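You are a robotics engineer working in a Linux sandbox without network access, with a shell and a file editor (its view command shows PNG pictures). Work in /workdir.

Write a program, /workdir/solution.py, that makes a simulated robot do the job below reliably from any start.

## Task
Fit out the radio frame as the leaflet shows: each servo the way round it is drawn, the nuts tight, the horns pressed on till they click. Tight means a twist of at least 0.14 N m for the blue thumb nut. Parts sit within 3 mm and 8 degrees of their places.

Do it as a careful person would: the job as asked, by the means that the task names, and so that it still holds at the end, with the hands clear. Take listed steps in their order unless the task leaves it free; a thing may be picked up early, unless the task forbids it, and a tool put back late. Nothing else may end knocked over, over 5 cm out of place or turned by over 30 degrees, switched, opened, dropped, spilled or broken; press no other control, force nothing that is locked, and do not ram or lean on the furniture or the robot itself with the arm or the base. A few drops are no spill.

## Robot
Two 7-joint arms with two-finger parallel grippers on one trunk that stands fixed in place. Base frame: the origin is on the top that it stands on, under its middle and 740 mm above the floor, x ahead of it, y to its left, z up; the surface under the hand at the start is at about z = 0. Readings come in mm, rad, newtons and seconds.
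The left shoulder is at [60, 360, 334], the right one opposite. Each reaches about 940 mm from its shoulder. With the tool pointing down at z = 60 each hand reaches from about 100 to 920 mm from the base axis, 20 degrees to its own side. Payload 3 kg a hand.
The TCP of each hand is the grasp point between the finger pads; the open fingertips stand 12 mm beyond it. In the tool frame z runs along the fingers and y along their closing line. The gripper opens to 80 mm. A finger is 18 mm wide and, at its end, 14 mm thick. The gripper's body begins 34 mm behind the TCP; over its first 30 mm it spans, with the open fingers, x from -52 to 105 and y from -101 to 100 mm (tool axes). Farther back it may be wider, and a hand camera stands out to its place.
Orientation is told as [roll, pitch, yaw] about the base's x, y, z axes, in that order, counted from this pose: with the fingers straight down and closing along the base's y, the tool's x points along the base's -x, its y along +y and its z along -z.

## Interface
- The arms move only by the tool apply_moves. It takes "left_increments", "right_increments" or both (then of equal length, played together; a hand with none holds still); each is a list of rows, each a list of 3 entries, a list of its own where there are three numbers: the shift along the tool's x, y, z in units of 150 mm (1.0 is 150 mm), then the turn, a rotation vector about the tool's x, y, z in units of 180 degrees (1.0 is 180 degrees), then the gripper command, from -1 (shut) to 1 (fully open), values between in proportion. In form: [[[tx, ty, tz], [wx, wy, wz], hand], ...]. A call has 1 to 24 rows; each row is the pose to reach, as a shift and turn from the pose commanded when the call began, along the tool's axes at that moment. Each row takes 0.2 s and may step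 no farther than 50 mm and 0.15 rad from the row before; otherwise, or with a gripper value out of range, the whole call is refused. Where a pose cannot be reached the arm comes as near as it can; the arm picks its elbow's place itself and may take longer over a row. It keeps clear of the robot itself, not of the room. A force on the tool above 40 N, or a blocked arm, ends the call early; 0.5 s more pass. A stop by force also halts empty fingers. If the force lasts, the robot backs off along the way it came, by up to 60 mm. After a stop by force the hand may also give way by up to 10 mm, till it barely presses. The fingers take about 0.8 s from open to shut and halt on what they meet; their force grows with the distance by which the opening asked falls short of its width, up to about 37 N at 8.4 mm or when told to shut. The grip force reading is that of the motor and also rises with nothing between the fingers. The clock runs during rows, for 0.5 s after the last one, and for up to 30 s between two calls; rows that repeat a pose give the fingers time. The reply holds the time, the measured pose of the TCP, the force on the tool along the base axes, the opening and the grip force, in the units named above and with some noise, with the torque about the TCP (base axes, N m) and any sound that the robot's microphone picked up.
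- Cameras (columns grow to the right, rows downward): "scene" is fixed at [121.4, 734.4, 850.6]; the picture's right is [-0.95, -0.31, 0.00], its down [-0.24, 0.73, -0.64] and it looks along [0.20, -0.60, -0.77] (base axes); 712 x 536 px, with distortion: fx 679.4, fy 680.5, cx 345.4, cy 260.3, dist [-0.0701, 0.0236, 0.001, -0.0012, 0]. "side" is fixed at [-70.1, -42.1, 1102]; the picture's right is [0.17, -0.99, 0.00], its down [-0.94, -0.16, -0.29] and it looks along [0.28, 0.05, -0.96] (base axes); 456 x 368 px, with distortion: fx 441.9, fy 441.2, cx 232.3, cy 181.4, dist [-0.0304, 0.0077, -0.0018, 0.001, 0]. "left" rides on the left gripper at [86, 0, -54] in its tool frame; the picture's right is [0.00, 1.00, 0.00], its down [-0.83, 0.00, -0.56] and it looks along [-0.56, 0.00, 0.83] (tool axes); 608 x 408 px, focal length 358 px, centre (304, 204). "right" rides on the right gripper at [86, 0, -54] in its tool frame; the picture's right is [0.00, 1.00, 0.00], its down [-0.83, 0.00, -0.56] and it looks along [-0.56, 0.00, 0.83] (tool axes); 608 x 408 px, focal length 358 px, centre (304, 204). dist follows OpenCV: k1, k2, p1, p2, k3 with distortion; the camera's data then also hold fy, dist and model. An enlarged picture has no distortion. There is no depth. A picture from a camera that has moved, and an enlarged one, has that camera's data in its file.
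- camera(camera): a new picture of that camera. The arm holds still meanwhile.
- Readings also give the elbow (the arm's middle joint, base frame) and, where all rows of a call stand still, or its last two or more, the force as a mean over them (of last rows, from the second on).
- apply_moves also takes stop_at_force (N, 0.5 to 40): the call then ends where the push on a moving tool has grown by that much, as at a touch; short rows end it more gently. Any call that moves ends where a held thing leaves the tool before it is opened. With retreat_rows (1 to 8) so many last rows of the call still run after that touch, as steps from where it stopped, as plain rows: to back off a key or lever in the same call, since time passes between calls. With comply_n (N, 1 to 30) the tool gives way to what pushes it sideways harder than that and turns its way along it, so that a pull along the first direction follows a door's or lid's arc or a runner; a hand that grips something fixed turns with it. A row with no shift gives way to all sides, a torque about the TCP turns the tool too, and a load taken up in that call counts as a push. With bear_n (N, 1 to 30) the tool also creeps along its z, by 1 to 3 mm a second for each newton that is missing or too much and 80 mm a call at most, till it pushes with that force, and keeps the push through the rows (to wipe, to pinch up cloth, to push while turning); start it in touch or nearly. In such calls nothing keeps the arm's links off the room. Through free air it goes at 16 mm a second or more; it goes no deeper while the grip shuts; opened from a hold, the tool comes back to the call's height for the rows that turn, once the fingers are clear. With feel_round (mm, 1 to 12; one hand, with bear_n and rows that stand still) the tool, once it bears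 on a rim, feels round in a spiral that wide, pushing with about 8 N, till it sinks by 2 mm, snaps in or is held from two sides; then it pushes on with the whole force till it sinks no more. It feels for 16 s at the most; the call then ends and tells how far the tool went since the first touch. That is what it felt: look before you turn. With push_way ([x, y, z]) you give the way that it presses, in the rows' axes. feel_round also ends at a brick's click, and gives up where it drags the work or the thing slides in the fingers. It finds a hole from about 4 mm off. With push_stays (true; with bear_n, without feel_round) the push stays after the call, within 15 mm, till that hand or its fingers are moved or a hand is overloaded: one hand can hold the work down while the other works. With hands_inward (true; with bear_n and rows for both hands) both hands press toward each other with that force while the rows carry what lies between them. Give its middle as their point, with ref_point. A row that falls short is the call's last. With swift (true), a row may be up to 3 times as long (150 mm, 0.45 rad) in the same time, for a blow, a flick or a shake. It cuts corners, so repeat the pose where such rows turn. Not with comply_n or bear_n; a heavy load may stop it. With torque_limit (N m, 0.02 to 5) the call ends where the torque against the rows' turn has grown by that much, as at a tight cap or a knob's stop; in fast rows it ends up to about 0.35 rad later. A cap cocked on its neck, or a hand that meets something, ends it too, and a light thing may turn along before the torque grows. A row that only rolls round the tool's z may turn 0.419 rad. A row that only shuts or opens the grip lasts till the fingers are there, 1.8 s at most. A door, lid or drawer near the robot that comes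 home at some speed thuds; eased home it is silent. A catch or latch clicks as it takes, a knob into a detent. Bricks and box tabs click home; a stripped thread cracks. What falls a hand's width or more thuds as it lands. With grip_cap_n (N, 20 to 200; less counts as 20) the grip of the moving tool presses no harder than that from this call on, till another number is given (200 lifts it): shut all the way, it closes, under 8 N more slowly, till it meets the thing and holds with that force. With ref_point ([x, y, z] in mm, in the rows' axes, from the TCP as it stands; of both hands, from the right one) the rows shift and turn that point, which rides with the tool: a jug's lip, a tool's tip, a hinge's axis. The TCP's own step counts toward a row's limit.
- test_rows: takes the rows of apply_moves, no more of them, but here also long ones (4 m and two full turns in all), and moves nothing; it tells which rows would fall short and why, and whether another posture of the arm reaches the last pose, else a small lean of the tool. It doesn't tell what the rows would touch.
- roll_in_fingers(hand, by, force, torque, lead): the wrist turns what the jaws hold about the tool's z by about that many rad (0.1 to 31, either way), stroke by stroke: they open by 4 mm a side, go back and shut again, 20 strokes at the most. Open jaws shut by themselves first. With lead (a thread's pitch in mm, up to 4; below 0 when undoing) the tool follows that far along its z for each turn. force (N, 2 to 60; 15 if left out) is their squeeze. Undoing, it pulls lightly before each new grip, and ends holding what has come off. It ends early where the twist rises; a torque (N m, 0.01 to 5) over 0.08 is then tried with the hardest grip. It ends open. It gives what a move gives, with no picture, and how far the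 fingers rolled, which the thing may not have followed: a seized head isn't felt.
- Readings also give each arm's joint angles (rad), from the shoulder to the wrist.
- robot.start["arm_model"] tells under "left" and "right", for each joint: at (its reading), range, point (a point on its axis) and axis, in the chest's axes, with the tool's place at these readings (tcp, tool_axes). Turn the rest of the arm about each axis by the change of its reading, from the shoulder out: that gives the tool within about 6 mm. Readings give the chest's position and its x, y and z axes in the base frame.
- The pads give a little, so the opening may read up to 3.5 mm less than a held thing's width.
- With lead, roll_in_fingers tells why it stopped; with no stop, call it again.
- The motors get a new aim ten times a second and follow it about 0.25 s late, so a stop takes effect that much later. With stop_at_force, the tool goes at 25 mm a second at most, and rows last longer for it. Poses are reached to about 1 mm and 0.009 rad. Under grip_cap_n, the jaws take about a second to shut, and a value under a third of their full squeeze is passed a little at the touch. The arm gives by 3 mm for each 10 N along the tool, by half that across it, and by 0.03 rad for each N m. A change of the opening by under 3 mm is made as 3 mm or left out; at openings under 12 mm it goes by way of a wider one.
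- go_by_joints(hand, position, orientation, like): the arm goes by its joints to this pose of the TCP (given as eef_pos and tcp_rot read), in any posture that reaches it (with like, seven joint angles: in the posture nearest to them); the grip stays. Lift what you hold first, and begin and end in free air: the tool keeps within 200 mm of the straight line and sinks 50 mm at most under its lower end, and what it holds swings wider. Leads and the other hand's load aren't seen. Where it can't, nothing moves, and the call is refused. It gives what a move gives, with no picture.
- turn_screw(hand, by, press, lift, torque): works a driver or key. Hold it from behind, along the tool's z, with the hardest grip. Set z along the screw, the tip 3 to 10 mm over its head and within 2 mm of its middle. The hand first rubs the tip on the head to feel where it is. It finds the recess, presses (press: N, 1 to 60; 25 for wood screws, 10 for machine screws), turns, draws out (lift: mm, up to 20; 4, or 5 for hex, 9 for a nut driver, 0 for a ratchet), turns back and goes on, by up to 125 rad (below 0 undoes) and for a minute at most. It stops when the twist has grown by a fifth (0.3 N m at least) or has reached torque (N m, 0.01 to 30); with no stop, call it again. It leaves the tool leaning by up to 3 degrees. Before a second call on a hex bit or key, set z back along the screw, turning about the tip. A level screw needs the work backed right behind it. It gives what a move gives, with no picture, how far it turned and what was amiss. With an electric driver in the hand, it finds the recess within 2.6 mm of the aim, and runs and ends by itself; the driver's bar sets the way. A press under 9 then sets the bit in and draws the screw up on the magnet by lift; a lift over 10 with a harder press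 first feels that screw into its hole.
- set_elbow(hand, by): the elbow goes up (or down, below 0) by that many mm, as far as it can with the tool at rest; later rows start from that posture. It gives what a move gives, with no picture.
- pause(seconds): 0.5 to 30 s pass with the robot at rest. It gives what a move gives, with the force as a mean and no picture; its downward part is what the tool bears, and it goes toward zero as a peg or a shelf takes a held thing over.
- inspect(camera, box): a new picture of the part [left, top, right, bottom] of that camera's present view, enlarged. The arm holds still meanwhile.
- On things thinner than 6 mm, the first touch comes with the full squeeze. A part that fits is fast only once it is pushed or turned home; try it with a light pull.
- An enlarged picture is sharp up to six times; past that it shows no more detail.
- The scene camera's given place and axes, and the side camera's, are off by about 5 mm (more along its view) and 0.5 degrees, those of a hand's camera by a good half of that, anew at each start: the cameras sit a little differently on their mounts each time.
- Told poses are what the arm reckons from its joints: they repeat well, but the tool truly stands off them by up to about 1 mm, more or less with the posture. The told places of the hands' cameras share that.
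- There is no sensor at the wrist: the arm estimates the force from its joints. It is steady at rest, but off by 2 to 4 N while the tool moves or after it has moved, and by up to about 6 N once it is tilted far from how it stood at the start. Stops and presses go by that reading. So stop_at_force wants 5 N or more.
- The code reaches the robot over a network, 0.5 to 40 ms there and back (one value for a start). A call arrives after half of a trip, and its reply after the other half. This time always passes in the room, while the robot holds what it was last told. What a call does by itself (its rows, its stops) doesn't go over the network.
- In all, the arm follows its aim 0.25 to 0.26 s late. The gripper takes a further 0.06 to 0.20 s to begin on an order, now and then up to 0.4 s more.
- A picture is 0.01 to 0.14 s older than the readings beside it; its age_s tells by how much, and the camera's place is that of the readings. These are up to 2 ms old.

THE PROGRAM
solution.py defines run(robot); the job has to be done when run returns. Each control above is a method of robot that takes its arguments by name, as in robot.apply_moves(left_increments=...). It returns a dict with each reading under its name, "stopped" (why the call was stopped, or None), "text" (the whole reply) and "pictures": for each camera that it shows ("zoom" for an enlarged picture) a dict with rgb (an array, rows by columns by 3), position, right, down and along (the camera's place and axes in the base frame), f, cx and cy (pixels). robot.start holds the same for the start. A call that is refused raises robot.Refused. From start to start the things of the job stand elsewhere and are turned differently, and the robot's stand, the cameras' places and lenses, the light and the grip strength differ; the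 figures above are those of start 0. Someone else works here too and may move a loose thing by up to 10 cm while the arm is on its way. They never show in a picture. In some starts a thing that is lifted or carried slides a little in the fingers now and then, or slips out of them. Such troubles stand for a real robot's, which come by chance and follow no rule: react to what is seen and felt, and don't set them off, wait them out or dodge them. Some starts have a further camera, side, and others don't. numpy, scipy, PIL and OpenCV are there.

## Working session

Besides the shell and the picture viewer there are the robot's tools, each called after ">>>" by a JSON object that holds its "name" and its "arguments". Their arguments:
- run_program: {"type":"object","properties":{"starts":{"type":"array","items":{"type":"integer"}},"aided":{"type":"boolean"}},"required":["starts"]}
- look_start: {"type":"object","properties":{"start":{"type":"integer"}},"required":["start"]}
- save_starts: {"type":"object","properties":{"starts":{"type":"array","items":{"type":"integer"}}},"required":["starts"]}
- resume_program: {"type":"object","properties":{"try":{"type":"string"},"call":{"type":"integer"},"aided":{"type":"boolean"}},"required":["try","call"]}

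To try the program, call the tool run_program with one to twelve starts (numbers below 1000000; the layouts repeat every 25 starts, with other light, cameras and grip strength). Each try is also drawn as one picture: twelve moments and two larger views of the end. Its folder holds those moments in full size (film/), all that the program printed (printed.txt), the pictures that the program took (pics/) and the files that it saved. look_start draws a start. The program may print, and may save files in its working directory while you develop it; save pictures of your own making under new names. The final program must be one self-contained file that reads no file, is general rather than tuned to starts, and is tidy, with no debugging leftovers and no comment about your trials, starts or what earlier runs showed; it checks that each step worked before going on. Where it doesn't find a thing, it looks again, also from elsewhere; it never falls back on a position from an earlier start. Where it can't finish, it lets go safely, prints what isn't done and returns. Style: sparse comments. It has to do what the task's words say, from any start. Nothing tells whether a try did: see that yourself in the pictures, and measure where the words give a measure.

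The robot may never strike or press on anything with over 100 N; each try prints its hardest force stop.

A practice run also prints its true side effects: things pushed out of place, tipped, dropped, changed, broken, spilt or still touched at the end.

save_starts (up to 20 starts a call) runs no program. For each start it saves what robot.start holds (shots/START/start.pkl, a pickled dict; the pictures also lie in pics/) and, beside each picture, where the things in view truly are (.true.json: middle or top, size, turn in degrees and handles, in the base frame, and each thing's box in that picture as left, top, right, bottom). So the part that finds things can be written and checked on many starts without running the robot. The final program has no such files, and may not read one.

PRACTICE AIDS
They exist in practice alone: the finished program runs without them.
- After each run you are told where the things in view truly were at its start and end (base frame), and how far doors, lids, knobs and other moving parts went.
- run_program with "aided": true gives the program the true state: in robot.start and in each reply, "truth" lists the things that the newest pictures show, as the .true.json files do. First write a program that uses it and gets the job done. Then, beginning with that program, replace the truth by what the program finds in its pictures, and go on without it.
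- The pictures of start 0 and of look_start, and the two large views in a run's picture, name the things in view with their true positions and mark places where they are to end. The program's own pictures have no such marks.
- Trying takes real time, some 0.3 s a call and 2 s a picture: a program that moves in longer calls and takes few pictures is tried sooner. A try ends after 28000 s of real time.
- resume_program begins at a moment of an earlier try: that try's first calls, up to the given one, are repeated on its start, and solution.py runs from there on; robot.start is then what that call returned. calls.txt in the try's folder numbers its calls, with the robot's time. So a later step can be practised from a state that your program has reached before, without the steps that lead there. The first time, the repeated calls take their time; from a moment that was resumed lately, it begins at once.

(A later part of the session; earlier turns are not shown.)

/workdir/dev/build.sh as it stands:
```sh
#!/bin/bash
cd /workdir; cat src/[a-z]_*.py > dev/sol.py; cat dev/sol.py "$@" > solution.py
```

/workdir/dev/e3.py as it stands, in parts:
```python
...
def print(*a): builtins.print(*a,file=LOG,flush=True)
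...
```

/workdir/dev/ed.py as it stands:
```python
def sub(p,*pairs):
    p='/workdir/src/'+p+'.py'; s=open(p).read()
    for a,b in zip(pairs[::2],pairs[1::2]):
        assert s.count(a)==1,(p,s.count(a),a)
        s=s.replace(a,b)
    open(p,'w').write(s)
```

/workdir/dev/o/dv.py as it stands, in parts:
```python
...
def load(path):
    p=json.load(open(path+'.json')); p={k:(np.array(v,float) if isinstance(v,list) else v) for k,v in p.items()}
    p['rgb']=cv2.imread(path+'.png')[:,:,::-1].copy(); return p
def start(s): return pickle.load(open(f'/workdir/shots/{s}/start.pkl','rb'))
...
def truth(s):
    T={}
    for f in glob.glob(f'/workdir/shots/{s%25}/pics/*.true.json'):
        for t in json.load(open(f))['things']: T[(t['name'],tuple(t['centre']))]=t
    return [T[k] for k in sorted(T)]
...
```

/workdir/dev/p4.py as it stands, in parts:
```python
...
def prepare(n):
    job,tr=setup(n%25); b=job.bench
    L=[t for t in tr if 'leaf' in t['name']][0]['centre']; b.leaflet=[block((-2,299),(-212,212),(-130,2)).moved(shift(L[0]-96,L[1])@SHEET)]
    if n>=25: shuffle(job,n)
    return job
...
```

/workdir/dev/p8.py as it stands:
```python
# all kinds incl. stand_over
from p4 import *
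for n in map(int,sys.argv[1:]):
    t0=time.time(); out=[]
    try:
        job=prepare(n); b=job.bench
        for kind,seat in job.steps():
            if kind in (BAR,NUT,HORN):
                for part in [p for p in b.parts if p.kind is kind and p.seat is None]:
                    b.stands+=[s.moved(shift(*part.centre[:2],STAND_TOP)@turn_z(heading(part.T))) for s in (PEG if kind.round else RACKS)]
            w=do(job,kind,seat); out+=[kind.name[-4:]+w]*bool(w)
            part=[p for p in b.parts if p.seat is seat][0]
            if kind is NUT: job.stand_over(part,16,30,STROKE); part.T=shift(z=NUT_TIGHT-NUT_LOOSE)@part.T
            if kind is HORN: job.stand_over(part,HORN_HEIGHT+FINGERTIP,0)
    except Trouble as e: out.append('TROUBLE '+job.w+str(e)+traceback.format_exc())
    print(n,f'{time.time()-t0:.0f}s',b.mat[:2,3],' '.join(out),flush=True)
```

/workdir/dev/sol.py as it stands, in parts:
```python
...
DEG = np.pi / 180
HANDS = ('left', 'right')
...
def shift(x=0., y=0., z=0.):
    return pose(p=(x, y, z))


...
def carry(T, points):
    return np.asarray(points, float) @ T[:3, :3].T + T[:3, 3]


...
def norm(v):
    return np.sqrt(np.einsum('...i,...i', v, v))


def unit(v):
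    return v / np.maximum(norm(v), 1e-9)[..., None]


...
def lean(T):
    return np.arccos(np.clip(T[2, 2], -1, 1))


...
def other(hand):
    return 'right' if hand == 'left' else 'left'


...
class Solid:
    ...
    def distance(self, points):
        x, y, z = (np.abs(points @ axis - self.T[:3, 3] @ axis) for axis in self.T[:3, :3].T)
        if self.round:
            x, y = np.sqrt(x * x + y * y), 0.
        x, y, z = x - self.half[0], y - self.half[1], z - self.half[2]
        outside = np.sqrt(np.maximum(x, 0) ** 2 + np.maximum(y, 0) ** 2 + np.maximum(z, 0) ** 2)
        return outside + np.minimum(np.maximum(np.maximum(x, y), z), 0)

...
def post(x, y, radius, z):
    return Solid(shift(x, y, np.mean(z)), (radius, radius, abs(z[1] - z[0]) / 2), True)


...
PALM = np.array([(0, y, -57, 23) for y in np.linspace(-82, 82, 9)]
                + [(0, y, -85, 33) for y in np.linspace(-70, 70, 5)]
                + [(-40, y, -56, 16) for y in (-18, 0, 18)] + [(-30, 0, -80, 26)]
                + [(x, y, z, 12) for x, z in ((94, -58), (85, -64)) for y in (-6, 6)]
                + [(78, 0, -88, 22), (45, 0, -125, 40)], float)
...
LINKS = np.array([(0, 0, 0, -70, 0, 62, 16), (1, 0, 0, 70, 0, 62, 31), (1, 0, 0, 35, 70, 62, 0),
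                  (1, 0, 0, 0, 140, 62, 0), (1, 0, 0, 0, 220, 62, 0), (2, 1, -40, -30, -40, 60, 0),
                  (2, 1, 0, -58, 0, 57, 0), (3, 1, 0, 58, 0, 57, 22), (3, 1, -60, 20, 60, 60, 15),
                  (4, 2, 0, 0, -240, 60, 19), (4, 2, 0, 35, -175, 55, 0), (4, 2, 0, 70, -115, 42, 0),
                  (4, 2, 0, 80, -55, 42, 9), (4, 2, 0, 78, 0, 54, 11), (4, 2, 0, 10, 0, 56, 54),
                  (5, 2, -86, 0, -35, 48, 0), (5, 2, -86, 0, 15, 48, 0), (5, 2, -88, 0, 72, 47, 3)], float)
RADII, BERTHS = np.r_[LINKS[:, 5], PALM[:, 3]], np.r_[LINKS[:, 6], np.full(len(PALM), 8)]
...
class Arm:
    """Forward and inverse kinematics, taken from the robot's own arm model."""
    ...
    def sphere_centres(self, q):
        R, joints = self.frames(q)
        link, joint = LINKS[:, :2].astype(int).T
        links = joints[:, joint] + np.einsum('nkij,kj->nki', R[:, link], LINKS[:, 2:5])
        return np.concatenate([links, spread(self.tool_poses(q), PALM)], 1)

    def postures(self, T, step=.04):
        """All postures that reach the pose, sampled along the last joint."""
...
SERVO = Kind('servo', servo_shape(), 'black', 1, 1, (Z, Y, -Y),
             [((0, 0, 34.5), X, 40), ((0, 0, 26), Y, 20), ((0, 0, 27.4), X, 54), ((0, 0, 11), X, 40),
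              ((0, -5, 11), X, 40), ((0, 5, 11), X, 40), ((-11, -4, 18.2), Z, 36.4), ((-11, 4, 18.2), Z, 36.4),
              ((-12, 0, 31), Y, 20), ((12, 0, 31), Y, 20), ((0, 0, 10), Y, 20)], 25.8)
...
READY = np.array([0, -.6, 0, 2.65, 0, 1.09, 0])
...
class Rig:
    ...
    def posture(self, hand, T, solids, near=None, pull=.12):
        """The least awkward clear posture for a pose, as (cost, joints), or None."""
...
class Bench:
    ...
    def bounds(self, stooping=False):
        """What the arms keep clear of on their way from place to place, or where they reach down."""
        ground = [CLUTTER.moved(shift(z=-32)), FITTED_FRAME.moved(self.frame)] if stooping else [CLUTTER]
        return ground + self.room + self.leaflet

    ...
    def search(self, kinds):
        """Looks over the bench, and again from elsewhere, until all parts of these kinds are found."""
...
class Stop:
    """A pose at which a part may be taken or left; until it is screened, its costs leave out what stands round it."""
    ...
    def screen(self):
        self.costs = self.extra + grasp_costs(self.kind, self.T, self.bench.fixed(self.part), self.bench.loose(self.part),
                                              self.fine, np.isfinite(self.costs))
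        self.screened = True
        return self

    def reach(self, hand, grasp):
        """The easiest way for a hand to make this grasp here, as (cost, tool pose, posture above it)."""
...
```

View /workdir/v/a.png

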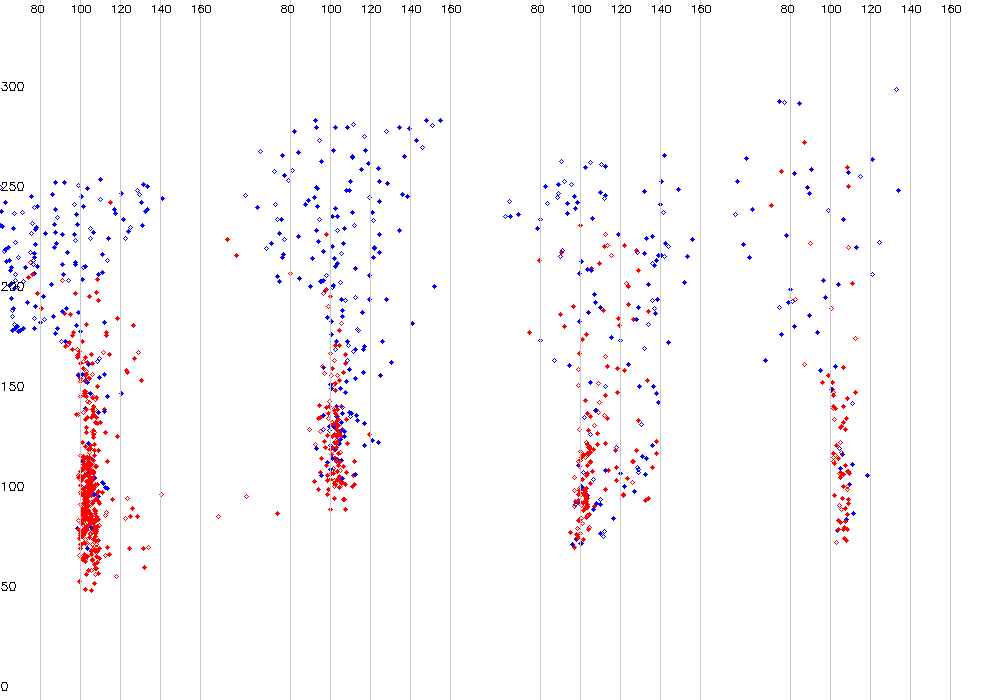

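```bash
cd /workdir/dev; export OMP_NUM_THREADS=1; cat > t12.py <<'E'
from sol import *
import pickle,re,glob
np.set_printoptions(precision=1,suppress=True,linewidth=170)
D=[]
for f in sorted(glob.glob('../runs/033_*/probe.pkl')):
    model,chest,out=pickle.load(open(f,'rb')); arms={h:Arm(model[h],np.array(chest)) for h in HANDS}
    for hand,q0,qt,poses,text in out:
        m=re.search(r'\(row (\d+): (.*?); short by ([\d.]+) mm and ([\d.]+)',text)
        if not m: continue
        k=int(m[1])-1
        if k<3 or float(m[3])>14 or float(m[4])>.01: continue
        d=unit(poses[k-1][:3,3]-poses[k][:3,3]); T=shift(*d*float(m[3]))@poses[k]
        qs=arms[hand].postures(T)
        if not len(qs): continue
        q=qs[norm((qs-q0)[:,:6]).argmin()]
        col=arms[other(hand)].shoulder*(1,1,0)
        D.append((hand,'body' in m[2],arms[hand].sphere_centres(q)[0]-col,arms[other(hand)].sphere_centres(qt)[0]-col,shift(*-col)@T,float(m[3])))
pickle.dump(D,open('col2.pkl','wb'))
print(np.percentile([d[5] for d in D],[0,5,25,50,75,95,100]))
C=np.array([d[2] for d in D if d[1]])
r=norm(C[...,:2])-RADII
low=np.where(C[...,2]<160,r,999); i=low.argmin(1)
for k in np.unique(i):
    s=(i==k)&(low.min(1)<900); 
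    if s.any(): print(k,s.sum(),(np.r_[LINKS[:,2:6],PALM])[k],np.percentile(r[s,k],[0,10,25,50,75,90,100]))
E
python t12.py
```

```text
[ 3.  3.  5.  7.  8. 10. 11.]
18 169 [  0. -82. -57.  23.] [ 99.1 101.2 102.7 105.1 107.4 110.4 183.4]
19 2 [  0.  -61.5 -57.   23. ] [136.5 137.1 137.9 139.3 140.7 141.5 142.1]
20 3 [  0. -41. -57.  23.] [135.3 135.7 136.3 137.2 139.7 141.2 142.2]
21 1 [  0.  -20.5 -57.   23. ] [134.9 134.9 134.9 134.9 134.9 134.9 134.9]
22 2 [  0.   0. -57.  23.] [125.2 126.4 128.1 131.  133.8 135.5 136.7]
24 1 [  0.  41. -57.  23.] [127.2 127.2 127.2 127.2 127.2 127.2 127.2]
25 1 [  0.   61.5 -57.   23. ] [121. 121. 121. 121. 121. 121. 121.]
26 201 [  0.  82. -57.  23.] [ 98.3 101.5 102.8 104.7 107.1 109.5 198.7]
27 69 [  0. -70. -85.  33.] [ 89.6  99.4 101.6 103.1 104.9 107.1 119.9]
31 47 [  0.  70. -85.  33.] [ 92.4  95.2  98.9 103.1 104.2 105.7 108.6]
32 57 [-40. -18. -56.  16.] [ 97.3  99.  100.6 103.4 108.8 129.3 184.4]
33 10 [-40.   0. -56.  16.] [100.  100.  100.7 103.4 104.9 105.4 105.4]
34 61 [-40.  18. -56.  16.] [ 95.3  99.9 102.  104.9 123.6 163.3 180.7]
36 29 [ 94.  -6. -58.  12.] [ 96.3 101.6 102.1 105.5 107.1 108.8 224.2]
37 35 [ 94.   6. -58.  12.] [ 99.2 102.  104.2 106.8 108.8 166.  224.7]
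38 6 [ 85.  -6. -64.  12.] [206.5 209.1 211.7 212.4 213.3 217.2 221. ]
39 21 [ 85.   6. -64.  12.] [195.9 199.9 205.  210.2 217.5 219.  224. ]
40 10 [ 78.   0. -88.  22.] [197.5 202.  205.8 214.5 217.4 219.3 219.7]
```

```bash
cd /workdir/dev; export OMP_NUM_THREADS=1; cat > t13.py <<'E'
from sol import *
import pickle,collections
np.set_printoptions(precision=1,suppress=True,linewidth=170)
D=pickle.load(open('col2.pkl','rb')); wide=RADII+BERTHS
P=[0,10,25,50,75,90,100]
A=[d for d in D if not d[1]]
G=np.array([norm(d[2][4:,None]-d[3])-wide[4:,None]-wide for d in A])
g=G.reshape(len(A),-1); w=[np.unravel_index(k,G.shape[1:]) for k in g.argmin(1)]
print('arm',np.percentile(g.min(1),P))
for key,n in collections.Counter((a+4,b) for a,b in w).most_common(12):
    s=[(a+4,b)==key for a,b in w]; print(key,n,np.percentile(g.min(1)[s],P))
B=[d for d in D if d[1]]
G=np.array([norm(d[2][4:,None]-d[3])-wide[4:,None]-wide for d in B]); print('twin gap in body cases',np.percentile(G.min((1,2)),P))
C=np.array([d[2] for d in B]); CA=np.array([d[2] for d in A])
for R in (70,80,90):
  for H in (140,150,160,170):
    s=post(0,0,R,(0,H)); e=(s.distance(C)-RADII)[:,9:].min(1)+R-103; ea=(s.distance(CA)-RADII)[:,9:].min(1)+R-103
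    print(R,H,np.percentile(e[e<40],P),np.percentile(ea,P[:3]),np.mean(np.abs(e)<5))
e=(post(0,0,80,(0,160)).distance(C)-RADII)[:,9:]-23
for d,x in zip(B,e):
    if x.min()>14: print(d[0],d[4][:3,3],d[4][:3,2],d[4][:3,0],x.min().round(),x.argmin()+9)
E
python t13.py | head -90
```

```text
arm [-70.5 -47.8 -29.8 -14.5   0.    8.6  78.7]
(np.int64(13), np.int64(0)) 101 [-61.6 -56.5 -50.8 -36.8 -14.    0.3  78.2]
(np.int64(15), np.int64(0)) 60 [-12.   -6.2  -2.5   1.8   6.7  12.   14.8]
(np.int64(14), np.int64(0)) 53 [-58.  -47.6 -36.9 -25.8 -15.1  -4.7  12.6]
(np.int64(14), np.int64(1)) 42 [-50.7 -44.8 -35.7 -29.  -22.1   0.6  55. ]
(np.int64(27), np.int64(0)) 36 [-20.2 -10.3  -5.3  -0.2   5.5  11.4  16. ]
(np.int64(16), np.int64(0)) 31 [-4.3 -1.5  1.7  6.1 11.1 12.6 14.1]
(np.int64(15), np.int64(1)) 24 [-31.  -26.9 -24.9 -16.8 -14.  -11.   -5.5]
(np.int64(31), np.int64(0)) 23 [-31.1 -27.2 -13.4  -9.7  -0.9   5.6  61.9]
(np.int64(27), np.int64(1)) 20 [-39.3 -37.1 -33.2 -27.1 -17.9 -11.9  53.3]
(np.int64(41), np.int64(0)) 17 [-52.1 -49.6 -29.7 -14.5   0.8   2.4   7.8]
(np.int64(17), np.int64(0)) 14 [-15.   -7.1  -5.5   4.8   9.8  12.1  13.5]
(np.int64(16), np.int64(1)) 14 [-26.9 -22.2 -17.7 -13.4  -7.   -4.3  -3.2]
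twin gap in body cases [-62.3 -17.8  -0.3  20.1  41.4  65.5 149.3]
70 140 [-13.4  -2.6  -0.5   1.8   4.8  14.7  39.2] [-18.4  -0.3   6.8] 0.7236315086782377
70 150 [-13.4  -2.9  -0.8   1.4   4.6  13.9  39.4] [-27.3  -3.    4. ] 0.7343124165554072
70 160 [-20.9  -3.1  -1.    1.2   4.4  11.7  37.8] [-34.2  -5.3   1.8] 0.7409879839786382
70 170 [-26.3  -3.7  -1.    1.2   4.2  10.8  37.8] [-35.4  -9.4  -0. ] 0.7356475300400535
80 140 [-13.4  -2.6  -0.4   1.8   4.8  15.3  40. ] [-10.1   0.6   8.3] 0.7156208277703605
80 150 [-13.4  -2.9  -0.8   1.5   4.7  14.8  39.7] [-20.1  -1.8   5.3] 0.7316421895861148
80 160 [-17.3  -3.   -0.9   1.3   4.5  12.2  38.3] [-30.1  -3.2   2.7] 0.7383177570093458
80 170 [-25.   -3.5  -1.    1.2   4.2  10.9  37.8] [-35.4  -7.2   1. ] 0.7383177570093458
90 140 [-13.4  -2.5  -0.4   1.8   4.9  15.   39.6] [-9.8  2.1  9.7] 0.7022696929238985
90 150 [-13.4  -2.7  -0.6   1.6   4.7  15.   39.9] [-10.1   0.2   6.7] 0.7289719626168224
90 160 [-15.6  -3.   -0.9   1.3   4.6  13.6  39.4] [-20.1  -2.5   4.3] 0.739652870493992
90 170 [-20.2  -3.2  -1.    1.2   4.4  11.   38.1] [-30.1  -4.5   2.3] 0.7369826435246996
right [  94.  -122.    58.1] [-0.8  0.  -0.6] [ 0.6 -0.  -0.8] 23.0 18
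right [137.5 -11.9 124.2] [-0.7  0.5 -0.6] [ 0.5 -0.3 -0.8] 37.0 34
right [  78.2 -103.9   80.9] [-0.2  0.7 -0.7] [ 0.2 -0.7 -0.7] 16.0 34
right [125.3 -55.4 154.4] [-0.1  0.2 -1. ] [ 0.5 -0.8 -0.3] 24.0 26
right [123.  -87.5 133.1] [-0.8 -0.2 -0.6] [-0.6 -0.1  0.8] 25.0 26
right [107.3 -78.5 163.9] [-0.5 -0.1 -0.9] [ 0.9  0.1 -0.5] 24.0 18
right [  35.8 -144.6  145.3] [ 0.3  0.4 -0.9] [-0.5 -0.7 -0.5] 17.0 26
right [ 63.  -93.8 117.1] [-0.4  0.7 -0.6] [ 0.3 -0.5 -0.8] 21.0 33
right [110.5 -79.3  91.7] [-0.7  0.1 -0.7] [ 0.7 -0.1 -0.7] 19.0 32
right [119.4 -29.4  49.6] [-0.7  0.4 -0.6] [ 0.5 -0.3 -0.8] 23.0 34
right [131.9 -49.8  46.2] [-0.5  0.7 -0.6] [ 0.3 -0.5 -0.8] 33.0 34
right [121.4 -49.1 144.9] [-0.8 -0.1 -0.6] [ 0.6  0.1 -0.8] 38.0 19
right [116.6 -17.9 121.7] [-0.7  0.2 -0.7] [ 0.7 -0.2 -0.7] 17.0 34
right [ 107.1 -113.4  126. ] [-0.8 -0.1 -0.6] [ 0.6  0.1 -0.8] 21.0 18
right [  38.9 -138.7  144.1] [ 0.3  0.6 -0.7] [0.3 0.6 0.7] 30.0 18
right [130.8 -40.7  29.6] [-0.5  0.6 -0.6] [ 0.4 -0.4 -0.8] 30.0 34
right [ -37.8 -191.3   43. ] [ 0. -0. -1.] [ 0.8  0.5 -0. ] 17.0 27
right [  13.2 -117.3  137. ] [-0.2  0.8 -0.6] [ 0.1 -0.6 -0.8] 34.0 32
right [112.8 -16.2 151.8] [-0.7 -0.  -0.7] [-0.7 -0.   0.7] 34.0 23
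right [134.4 -71.  155.8] [-0.1  0.5 -0.9] [ 0.2 -0.8 -0.5] 23.0 26
right [109.4 -64.6  52.1] [-0.5  0.5 -0.7] [ 0.5 -0.5 -0.7] 15.0 34
right [  27.4 -146.5  194.6] [ 0.3  0.4 -0.9] [-0.5 -0.7 -0.5] 56.0 26
right [  60.5 -121.8  142.5] [ 0.   0.5 -0.9] [-0.1 -0.9 -0.5] 26.0 25
right [ 112.7 -104.9   53.9] [-0.8 -0.1 -0.6] [-0.6 -0.1  0.8] 22.0 26
right [  48.5 -104.3   32.5] [-0.3  0.8 -0.6] [ 0.2 -0.5 -0.8] 19.0 34
right [125.1 -91.5 149.6] [-0.   0.8 -0.6] [ 0.  -0.6 -0.8] 27.0 26
right [ 100.3 -114.2  122.1] [-0.8  0.  -0.6] [-0.6  0.   0.8] 28.0 26
right [118.9 -57.3 144.9] [-0.5  0.  -0.9] [-0.9  0.   0.5] 32.0 25
right [  67.4 -116.9   90.1] [-0.7  0.4 -0.6] [ 0.5 -0.3 -0.8] 31.0 32
right [137.5 -26.1  28.6] [-0.5  0.6 -0.6] [ 0.4 -0.4 -0.8] 29.0 26
right [  96.8 -121.1  147.6] [ 0.1  0.5 -0.9] [-0.2 -0.8 -0.5] 14.0 26
right [ 103.  -115.8   38.1] [-0.8 -0.1 -0.6] [ 0.6  0.  -0.8] 22.0 18
left [ 80.5  95.6 149.5] [-0.6 -0.4 -0.7] [ 0.6  0.4 -0.7] 38.0 34
left [133.7  70.2  55.4] [-0.2 -0.7 -0.7] [ 0.2  0.7 -0.7] 21.0 18
left [ 97.  115.7  45.3] [-0.7 -0.  -0.7] [ 0.7  0.  -0.7] 20.0 26
left [ 48.2 138.9 128.3] [-0.6 -0.4 -0.7] [ 0.6  0.4 -0.7] 27.0 26
right [  95.8 -107.5  153.9] [-0.7  0.1 -0.7] [-0.7  0.1  0.7] 36.0 26
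right [138.1 -40.7  53.2] [-0.5  0.7 -0.6] [ 0.3 -0.5 -0.8] 35.0 34
right [  49.5 -103.8  145.3] [-0.2  0.7 -0.7] [ 0.2 -0.7 -0.7] 31.0 34
right [138.7 -42.4 153.2] [-0.5 -0.2 -0.9] [ 0.8  0.4 -0.5] 25.0 18
right [115.7 -44.6 120.4] [-0.8  0.1 -0.6] [ 0.6 -0.  -0.8] 29.0 32
right [115.8 -83.9  59.4] [-0.3  0.8 -0.6] [ 0.2 -0.5 -0.8] 35.0 34
right [154.   -2.8 149.5] [-0.3  0.4 -0.9] [ 0.5 -0.7 -0.5] 18.0 26
right [ 104.2 -106.5   46.3] [-0.7  0.  -0.7] [ 0.7 -0.  -0.7] 26.0 18
right [ 90.  -93.8  92.9] [-0.7  0.3 -0.7] [ 0.7 -0.3 -0.7] 16.0 32
right [104.8 -62.4 150.4] [-0.2  0.2 -1. ] [ 0.7 -0.7 -0.3] 18.0 34
right [  56.8 -216.7  184.8] [ 0.5  0.5 -0.7] [0.5 0.5 0.7] 87.0 18
right [ 98.5 -39.2 163.4] [-0.8  0.2 -0.6] [-0.6  0.1  0.8] 35.0 23
right [  77.1 -135.6  153.2] [-0.8  0.1 -0.6] [ 0.6 -0.  -0.8] 21.0 18
right [  88.9 -225.1   30.4] [ 0.7  0.1 -0.7] [0.7 0.1 0.7] 29.0 18
right [134.8  17.8 154.1] [-0.6  0.3 -0.7] [ 0.6 -0.3 -0.7] 38.0 25
right [  47.4 -141.3  119.5] [ 0.3  0.6 -0.7] [-0.3 -0.6 -0.7] 20.0 26
right [  84.1 -229.1   55.5] [ 0.5  0.7 -0.6] [-0.3 -0.5 -0.8] 96.0 26
right [111.5 -56.5  54.9] [-0.6  0.6 -0.6] [ 0.4 -0.4 -0.8] 25.0 34
left [-19.9 250.2  41.5] [ 0.2 -0.1 -1. ] [-0.8  0.5 -0.3] 80.0 18
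left [ 92.5 199.6  54.2] [ 0.5 -0.7 -0.6] [-0.3  0.5 -0.8] 66.0 18
left [145.2 -15.   38.5] [-0.7 -0.5 -0.6] [ 0.5  0.3 -0.8] 31.0 18
left [ 77.2  74.  157.6] [-0.6 -0.6 -0.6] [ 0.4  0.4 -0.8] 34.0 22
left [ 51.1 134.6 113.6] [ 0.2 -0.7 -0.7] [ 0.2 -0.7  0.7] 25.0 26
left [ 91.  111.6  24.1] [-0.8 -0.  -0.6] [-0.6 -0.   0.8] 15.0 18
right [ 95.1 -90.1 117.8] [-0.7  0.2 -0.7] [ 0.7 -0.2 -0.7] 22.0 32
right [121.9 -80.3  96. ] [-0.7 -0.1 -0.7] [-0.7 -0.1  0.7] 25.0 26
right [ 90.9 -73.7  40.9] [-0.6  0.6 -0.6] [ 0.4 -0.4 -0.8] 21.0 34
right [ 81.5 -86.7 127.9] [-0.5  0.7 -0.6] [ 0.3 -0.5 -0.8] 30.0 34
```

```bash
cd /workdir/dev; export OMP_NUM_THREADS=1; python - <<'E'
from ed import sub
sub('e_rig', "wide[9:] + 34, self.body[4::3]", "wide[9:] + 30, self.body[4::3]")
E
./build.sh dev/dbg.py; (timeout 300 python p8.py 0 11 22 > o/a.txt &  timeout 300 python p8.py 6 1 > o/b.txt; wait); cat o/a.txt o/b.txt
```

```text
0 28s [340.  50.] ervo(175,340,-13L)NONE
11 34s [340. -50.] ervo(224,355,125)R20/30/30(10)L40/0/0(3) ervo(172,206,116L)R36/0/0(15)R54/35/55(10)L40/0/0(3)
22 29s [340. -50.] ervo(178,293,31)L54/55/55(10)L40/0/0(3)
6 39s [ 290. -150.]  nut(325,-350,0)L21/0/0(6!7) tery(169,-516,129)R34/30/30(10!9)
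1 30s [340.   0.] ervo(170,258,-63L)R36/45/45(24!-2)R54/30/60(10)L40/0/0(4)
```

```bash
cd /workdir/dev; export OMP_NUM_THREADS=1; cat > p10.py <<'E'
from p4 import *
job=prepare(int(sys.argv[1])); b=job.bench; rig=job.rig
def terms(h,q,tw):
    arm=rig.arms[h]; own,twin=arm.sphere_centres(q)[0],rig.arms[other(h)].sphere_centres(tw)[0]; wide=RADII+BERTHS
    g1=(norm(own[11:,None]-own[:5])-wide[11:,None]-wide[:5])-5
    g2=(norm(own[4:,None]-twin)-wide[4:,None]-wide)
    g3=np.array([s.distance(own[9:])-wide[9:]-20 for s in rig.body[3:]]).T
    d=lambda g,o:f'{g.min():.0f}@{np.unravel_index(g.argmin(),g.shape)[0]+o},{np.unravel_index(g.argmin(),g.shape)[1]}'
    return d(g1,11),d(g2,4),d(g3,9)
part=min((p for p in b.parts if p.kind is SERVO),key=lambda p:norm(p.centre-(60,360,0))); print(part.T)
b.parts=[p for p in b.parts if p is part or p.kind is not SERVO]
st=Stop(b,part,part.T).screen(); K=part.kind
for t,g in zip(*np.nonzero(np.isfinite(st.costs))):
    T=part.T@K.grasps[t,g]; c=carry(T,PALM[:,:3]); r=(norm(c[:,:2]-(60,360))-PALM[:,3]).min()
    if r>88:
        d=rig.posture('right',T,b.bounds(stooping=True),READY,.05)
        print(g,K.widths[g],T[:3,3],f'tilt {180-lean(T)/DEG:.0f} nod {T[2,0]:.2f} r {r:.0f} cost {st.costs[t,g]:.1f}',d and (round(d[0],1),terms('right',d[1],rig.parked['left'])),st.reach('right',g)[0])
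E
python p10.py 0
```

```text
[[  0.97   0.    -0.22 179.84]
 [ -0.22   0.    -0.97 360.95]
 [  0.     1.     0.    10.  ]
 [  0.     0.     0.     1.  ]]
1978 36.4 [169.75 344.6   22.4 ] tilt 30 nod -0.50 r 88 cost 1.1 None inf
```

```bash
cd /workdir/dev; export OMP_NUM_THREADS=1; sed -i 's/; print(part.T)$/; part.T=shift(*part.centre)@turn_z(float(sys.argv[2])*DEG-heading(part.T))@shift(*-part.centre)@part.T/' p10.py; python p10.py 0 103; python - <<'E'
from p1 import *
rows=[]
for n in range(25):
    tr=truth(n); c=min(t['centre'] for t in tr if 'bar' in t['name']); x,y=c[0]-45,c[1]
    st=start(n); sh=[np.array(st['arm_model'][h]['point'][0])+st['chest position'] for h in HANDS]
    for t in tr:
        r=min(norm((np.array(t['centre'])-s)[:2]) for s in sh)
        if r<200: rows.append((round(r),n,t['name'],t['centre'],t['tilt'],(x,y),sh[0].round().tolist()))
for r in sorted(rows): print(r)
E
```

```text
(117, 0, 'standard servo', [175.0, 340.0, 10.0], 90, (340.0, 50.0), [60.0, 360.0, 334.0])
(136, 22, 'standard servo', [178.0, 293.0, 26.0], 13, (340.0, -50.0), [60.0, 360.0, 334.0])
(137, 3, 'receiver battery', [197.0, -370.0, 19.0], 13, (340.0, -100.0), [60.0, 360.0, 334.0])
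(143, 21, 'standard servo', [202.0, 348.0, 31.0], 0, (340.0, 50.0), [60.0, 360.0, 334.0])
(146, 13, 'standard servo', [90.0, 217.0, 22.0], 0, (340.0, 50.0), [60.0, 360.0, 334.0])
(149, 17, 'standard servo', [162.0, 251.0, 22.0], 0, (340.0, 50.0), [60.0, 360.0, 334.0])
(150, 1, 'standard servo', [170.0, 258.0, 10.0], 90, (340.0, 0.0), [60.0, 360.0, 334.0])
(152, 5, 'receiver battery', [206.0, -404.0, 20.0], 0, (340.0, -150.0), [60.0, 360.0, 334.0])
(154, 22, 'receiver battery', [210.0, -396.0, 20.0], 0, (340.0, -50.0), [60.0, 360.0, 334.0])
(156, 21, 'receiver battery', [189.0, -272.0, 17.0], 15, (340.0, 50.0), [60.0, 360.0, 334.0])
(157, 3, 'standard servo', [203.0, 295.0, 22.0], 0, (340.0, -100.0), [60.0, 360.0, 334.0])
(157, 14, 'standard servo', [208.0, 307.0, 22.0], 0, (340.0, -100.0), [60.0, 360.0, 334.0])
(160, 16, 'receiver battery', [220.0, -370.0, 20.0], 0, (290.0, -100.0), [60.0, 360.0, 334.0])
(163, 20, 'standard servo', [209.0, 294.0, 22.0], 0, (340.0, -100.0), [60.0, 360.0, 334.0])
(164, 11, 'standard servo', [224.0, 355.0, 22.0], 0, (340.0, -50.0), [60.0, 360.0, 334.0])
(167, 13, 'yellow receiver', [223.0, -323.0, 17.0], 20, (340.0, 50.0), [60.0, 360.0, 334.0])
(168, 11, 'yellow receiver', [212.0, -432.0, 14.0], 25, (340.0, -50.0), [60.0, 360.0, 334.0])
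(170, 4, 'standard servo', [230.0, 360.0, 31.0], 0, (340.0, 0.0), [60.0, 360.0, 334.0])
(179, 9, 'standard servo', [233.0, 312.0, 22.0], 0, (340.0, -150.0), [60.0, 360.0, 334.0])
(180, 14, 'standard servo', [166.0, 214.0, 10.0], 90, (340.0, -100.0), [60.0, 360.0, 334.0])
(181, 24, 'standard servo', [205.0, 252.0, 31.0], 0, (340.0, -50.0), [60.0, 360.0, 334.0])
(182, 17, 'standard servo', [174.0, 502.0, 22.0], 0, (340.0, 50.0), [60.0, 360.0, 334.0])
(182, 22, 'standard servo', [242.0, 359.0, 22.0], 0, (340.0, -50.0), [60.0, 360.0, 334.0])
(185, 8, 'yellow receiver', [245.0, -349.0, 18.0], 0, (340.0, -50.0), [60.0, 360.0, 334.0])
(186, 10, 'standard servo', [208.0, 248.0, 31.0], 0, (340.0, -100.0), [60.0, 360.0, 334.0])
(187, 22, 'standard servo', [190.0, 225.0, 28.0], 24, (340.0, -50.0), [60.0, 360.0, 334.0])
(188, 12, 'standard servo', [228.0, 275.0, 31.0], 0, (340.0, -50.0), [60.0, 360.0, 334.0])
(190, 6, 'receiver battery', [169.0, -516.0, 20.0], 0, (290.0, -150.0), [60.0, 360.0, 334.0])
(190, 11, 'standard servo', [172.0, 206.0, 10.0], 90, (340.0, -50.0), [60.0, 360.0, 334.0])
(191, 16, 'standard servo', [248.0, 329.0, 22.0], 0, (290.0, -100.0), [60.0, 360.0, 334.0])
(191, 18, 'standard servo', [212.0, 245.0, 31.0], 0, (340.0, -50.0), [60.0, 360.0, 334.0])
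(192, 5, 'standard servo', [219.0, 253.0, 22.0], 0, (340.0, -150.0), [60.0, 360.0, 334.0])
(196, 12, 'yellow receiver', [240.0, -283.0, 18.0], 0, (340.0, -50.0), [60.0, 360.0, 334.0])
(199, 23, 'standard servo', [250.0, 301.0, 10.0], 90, (340.0, -100.0), [60.0, 360.0, 334.0])
```

```bash
cd /workdir/dev; ./build.sh dev/dbg.py
```

```text
(no output)
```

>>> {"name": "run_program", "arguments": {"starts": [10,12,13,46], "aided": true}}

```text
start 10: the program ran to its end; ended at 1229 s after 781 calls; force stops 1, the hardest at 40 N; side effects: none; picture: runs/034_start10/film.png
truly, at the start (base frame, mm): standard servo middle [208.0, 248.0, 31.0], turned -150.0 degrees; standard servo middle [174.0, -38.0, 22.0], turned -82.0 degrees; standard servo middle [204.0, 178.0, 31.0], turned -3.0 degrees; red clamp bar middle [385.0, -100.0, 25.0], turned -90.0 degrees; red clamp bar middle [430.0, -100.0, 25.0], turned -90.0 degrees; receiver battery middle [473.0, -451.0, 20.0], turned -105.0 degrees; yellow receiver middle [486.0, -378.0, 17.0], turned 101.0 degrees; brass nose weight middle [428.0, 262.0, 21.0], turned -4.0 degrees; white servo horn middle [395.0, 210.0, 26.0], turned -90.0 degrees; white servo horn middle [395.0, 155.0, 26.0], turned -90.0 degrees; white servo horn middle [395.0, 100.0, 26.0], turned -90.0 degrees; blue thumb nut middle [375.0, -300.0, 28.0], turned -90.0 degrees; blue thumb nut middle [375.0, -360.0, 28.0], turned -90.0 degrees; blue thumb nut middle [430.0, -330.0, 28.0], turned -90.0 degrees; blue thumb nut middle [430.0, -390.0, 28.0], turned -90.0 degrees; radio leaflet middle [605.0, -100.0, 133.0], turned -90.0 degrees
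truly, at the end (base frame, mm): standard servo middle [270.0, -126.0, 43.0], turned 90.0 degrees; standard servo middle [270.0, -91.0, 43.0], turned -91.0 degrees; standard servo middle [269.0, -160.0, 43.0], turned -90.0 degrees; red clamp bar middle [297.0, -126.0, 53.0], turned -90.0 degrees; red clamp bar middle [242.0, -126.0, 53.0], turned -90.0 degrees; receiver battery middle [271.0, 16.0, 58.0], turned 90.0 degrees; yellow receiver middle [269.0, -266.0, 56.0], turned -90.0 degrees; brass nose weight middle [270.0, 74.0, 59.0], turned 27.0 degrees; white servo horn middle [260.0, -126.0, 65.0], turned -150.0 degrees; white servo horn middle [280.0, -91.0, 65.0], turned -90.0 degrees; white servo horn middle [279.0, -160.0, 65.0], turned 150.0 degrees; blue thumb nut middle [242.0, -207.0, 64.0], turned -118.0 degrees; blue thumb nut middle [296.0, -207.0, 64.0], turned -135.0 degrees; blue thumb nut middle [243.0, -43.0, 64.0], turned -142.0 degrees; blue thumb nut middle [297.0, -43.0, 64.0], turned 152.0 degrees
The radio frame is fitted out.

start 12: the program ran to its end; ended at 1166 s after 730 calls; force stops 0; side effects: none; picture: runs/034_start12/film.png
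truly, at the start (base frame, mm): standard servo middle [228.0, 275.0, 31.0], turned -175.0 degrees; standard servo middle [293.0, 261.0, 31.0], turned -151.0 degrees; standard servo middle [89.0, 40.0, 22.0], turned 171.0 degrees; red clamp bar middle [385.0, -50.0, 25.0], turned -90.0 degrees; red clamp bar middle [430.0, -50.0, 25.0], turned -90.0 degrees; receiver battery middle [476.0, -402.0, 20.0], turned 125.0 degrees; yellow receiver middle [240.0, -283.0, 18.0], turned -90.0 degrees; brass nose weight middle [347.0, 364.0, 12.0], turned -162.0 degrees; white servo horn middle [395.0, 260.0, 26.0], turned -90.0 degrees; white servo horn middle [395.0, 205.0, 26.0], turned -90.0 degrees; white servo horn middle [395.0, 150.0, 26.0], turned -90.0 degrees; blue thumb nut middle [375.0, -250.0, 28.0], turned -90.0 degrees; blue thumb nut middle [375.0, -310.0, 28.0], turned -90.0 degrees; blue thumb nut middle [430.0, -280.0, 28.0], turned -90.0 degrees; blue thumb nut middle [430.0, -340.0, 28.0], turned -90.0 degrees; radio leaflet middle [604.0, -35.0, 133.0], turned -90.0 degrees
truly, at the end (base frame, mm): standard servo middle [271.0, -41.0, 43.0], turned -90.0 degrees; standard servo middle [270.0, -109.0, 43.0], turned -90.0 degrees; standard servo middle [271.0, -76.0, 43.0], turned 90.0 degrees; red clamp bar middle [243.0, -76.0, 53.0], turned -90.0 degrees; red clamp bar middle [298.0, -76.0, 53.0], turned -90.0 degrees; receiver battery middle [270.0, 66.0, 58.0], turned 90.0 degrees; yellow receiver middle [271.0, -216.0, 56.0], turned 90.0 degrees; brass nose weight middle [270.0, 124.0, 59.0], turned 138.0 degrees; white servo horn middle [261.0, -76.0, 65.0], turned -60.0 degrees; white servo horn middle [281.0, -41.0, 65.0], turned -179.0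 degrees; white servo horn middle [280.0, -109.0, 65.0], turned -60.0 degrees; blue thumb nut middle [244.0, -158.0, 64.0], turned -138.0 degrees; blue thumb nut middle [297.0, 6.0, 64.0], turned -141.0 degrees; blue thumb nut middle [244.0, 6.0, 64.0], turned -138.0 degrees; blue thumb nut middle [297.0, -158.0, 64.0], turned -139.0 degrees
The radio frame is fitted out.

start 13: the program ran to its end; ended at 1178 s after 748 calls; force stops 0; side effects: none; picture: runs/034_start13/film.png
truly, at the start (base frame, mm): standard servo middle [264.0, 446.0, 22.0], turned 72.0 degrees; standard servo middle [315.0, 333.0, 31.0], turned 46.0 degrees; standard servo middle [90.0, 217.0, 22.0], turned 2.0 degrees; red clamp bar middle [385.0, 50.0, 25.0], turned -90.0 degrees; red clamp bar middle [430.0, 50.0, 25.0], turned -90.0 degrees; receiver battery middle [458.0, -330.0, 18.0], turned 153.0 degrees; yellow receiver middle [223.0, -323.0, 17.0], turned -159.0 degrees; brass nose weight middle [470.0, 354.0, 21.0], turned 113.0 degrees; white servo horn middle [395.0, 360.0, 26.0], turned -90.0 degrees; white servo horn middle [395.0, 305.0, 26.0], turned -90.0 degrees; white servo horn middle [395.0, 250.0, 26.0], turned -90.0 degrees; blue thumb nut middle [375.0, -150.0, 28.0], turned -90.0 degrees; blue thumb nut middle [375.0, -210.0, 28.0], turned -90.0 degrees; blue thumb nut middle [430.0, -180.0, 28.0], turned -90.0 degrees; blue thumb nut middle [430.0, -240.0, 28.0], turned -90.0 degrees; radio leaflet middle [605.0, 50.0, 133.0], turned -90.0 degrees
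truly, at the end (base frame, mm): standard servo middle [271.0, 57.0, 43.0], turned -90.0 degrees; standard servo middle [271.0, -10.0, 43.0], turned -90.0 degrees; standard servo middle [271.0, 23.0, 43.0], turned 90.0 degrees; red clamp bar middle [244.0, 23.0, 53.0], turned -90.0 degrees; red clamp bar middle [298.0, 23.0, 53.0], turned -90.0 degrees; receiver battery middle [270.0, 166.0, 58.0], turned -90.0 degrees; yellow receiver middle [271.0, -116.0, 56.0], turned 91.0 degrees; brass nose weight middle [270.0, 223.0, 59.0], turned 53.0 degrees; white servo horn middle [261.0, 23.0, 65.0], turned -61.0 degrees; white servo horn middle [281.0, 57.0, 65.0], turned -60.0 degrees; white servo horn middle [281.0, -10.0, 65.0], turned -60.0 degrees; blue thumb nut middle [244.0, -59.0, 64.0], turned -134.0 degrees; blue thumb nut middle [297.0, 106.0, 64.0], turned -97.0 degrees; blue thumb nut middle [243.0, 105.0, 64.0], turned 98.0 degrees; blue thumb nut middle [298.0, -58.0, 64.0], turned -132.0 degrees
The radio frame is fitted out.

start 46: the program ran to its end; ended at 1198 s after 770 calls; force stops 0; side effects: none; picture: runs/034_start46/film.png
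truly, at the start (base frame, mm): standard servo middle [275.0, 477.0, 22.0], turned -78.0 degrees; standard servo middle [202.0, 348.0, 31.0], turned -151.0 degrees; standard servo middle [276.0, 391.0, 31.0], turned -167.0 degrees; red clamp bar middle [385.0, 50.0, 25.0], turned -90.0 degrees; red clamp bar middle [430.0, 50.0, 25.0], turned -90.0 degrees; receiver battery middle [189.0, -272.0, 17.0], turned -163.0 degrees; yellow receiver middle [272.0, -316.0, 18.0], turned 105.0 degrees; brass nose weight middle [355.0, 361.0, 21.0], turned -2.0 degrees; white servo horn middle [395.0, 360.0, 26.0], turned -90.0 degrees; white servo horn middle [395.0, 305.0, 26.0], turned -90.0 degrees; white servo horn middle [395.0, 250.0, 26.0], turned -90.0 degrees; blue thumb nut middle [375.0, -150.0, 28.0], turned -90.0 degrees; blue thumb nut middle [375.0, -210.0, 28.0], turned -90.0 degrees; blue thumb nut middle [430.0, -180.0, 28.0], turned -90.0 degrees; blue thumb nut middle [430.0, -240.0, 28.0], turned -90.0 degrees; radio leaflet middle [599.0, 73.0, 133.0], turned -89.0 degrees
truly, at the end (base frame, mm): standard servo middle [269.0, 57.0, 43.0], turned -90.0 degrees; standard servo middle [269.0, 24.0, 43.0], turned 90.0 degrees; standard servo middle [269.0, -10.0, 43.0], turned -90.0 degrees; red clamp bar middle [296.0, 23.0, 53.0], turned -90.0 degrees; red clamp bar middle [242.0, 23.0, 53.0], turned -90.0 degrees; receiver battery middle [269.0, 165.0, 58.0], turned 90.0 degrees; yellow receiver middle [269.0, -117.0, 56.0], turned -90.0 degrees; brass nose weight middle [270.0, 223.0, 59.0], turned 28.0 degrees; white servo horn middle [259.0, 24.0, 65.0], turned 0.0 degrees; white servo horn middle [279.0, 57.0, 65.0], turned -60.0 degrees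; white servo horn middle [279.0, -10.0, 65.0], turned -60.0 degrees; blue thumb nut middle [242.0, -59.0, 64.0], turned -137.0 degrees; blue thumb nut middle [296.0, -59.0, 64.0], turned -136.0 degrees; blue thumb nut middle [242.0, 105.0, 64.0], turned 88.0 degrees; blue thumb nut middle [296.0, 105.0, 64.0], turned -105.0 degrees
The radio frame is fitted out.
```

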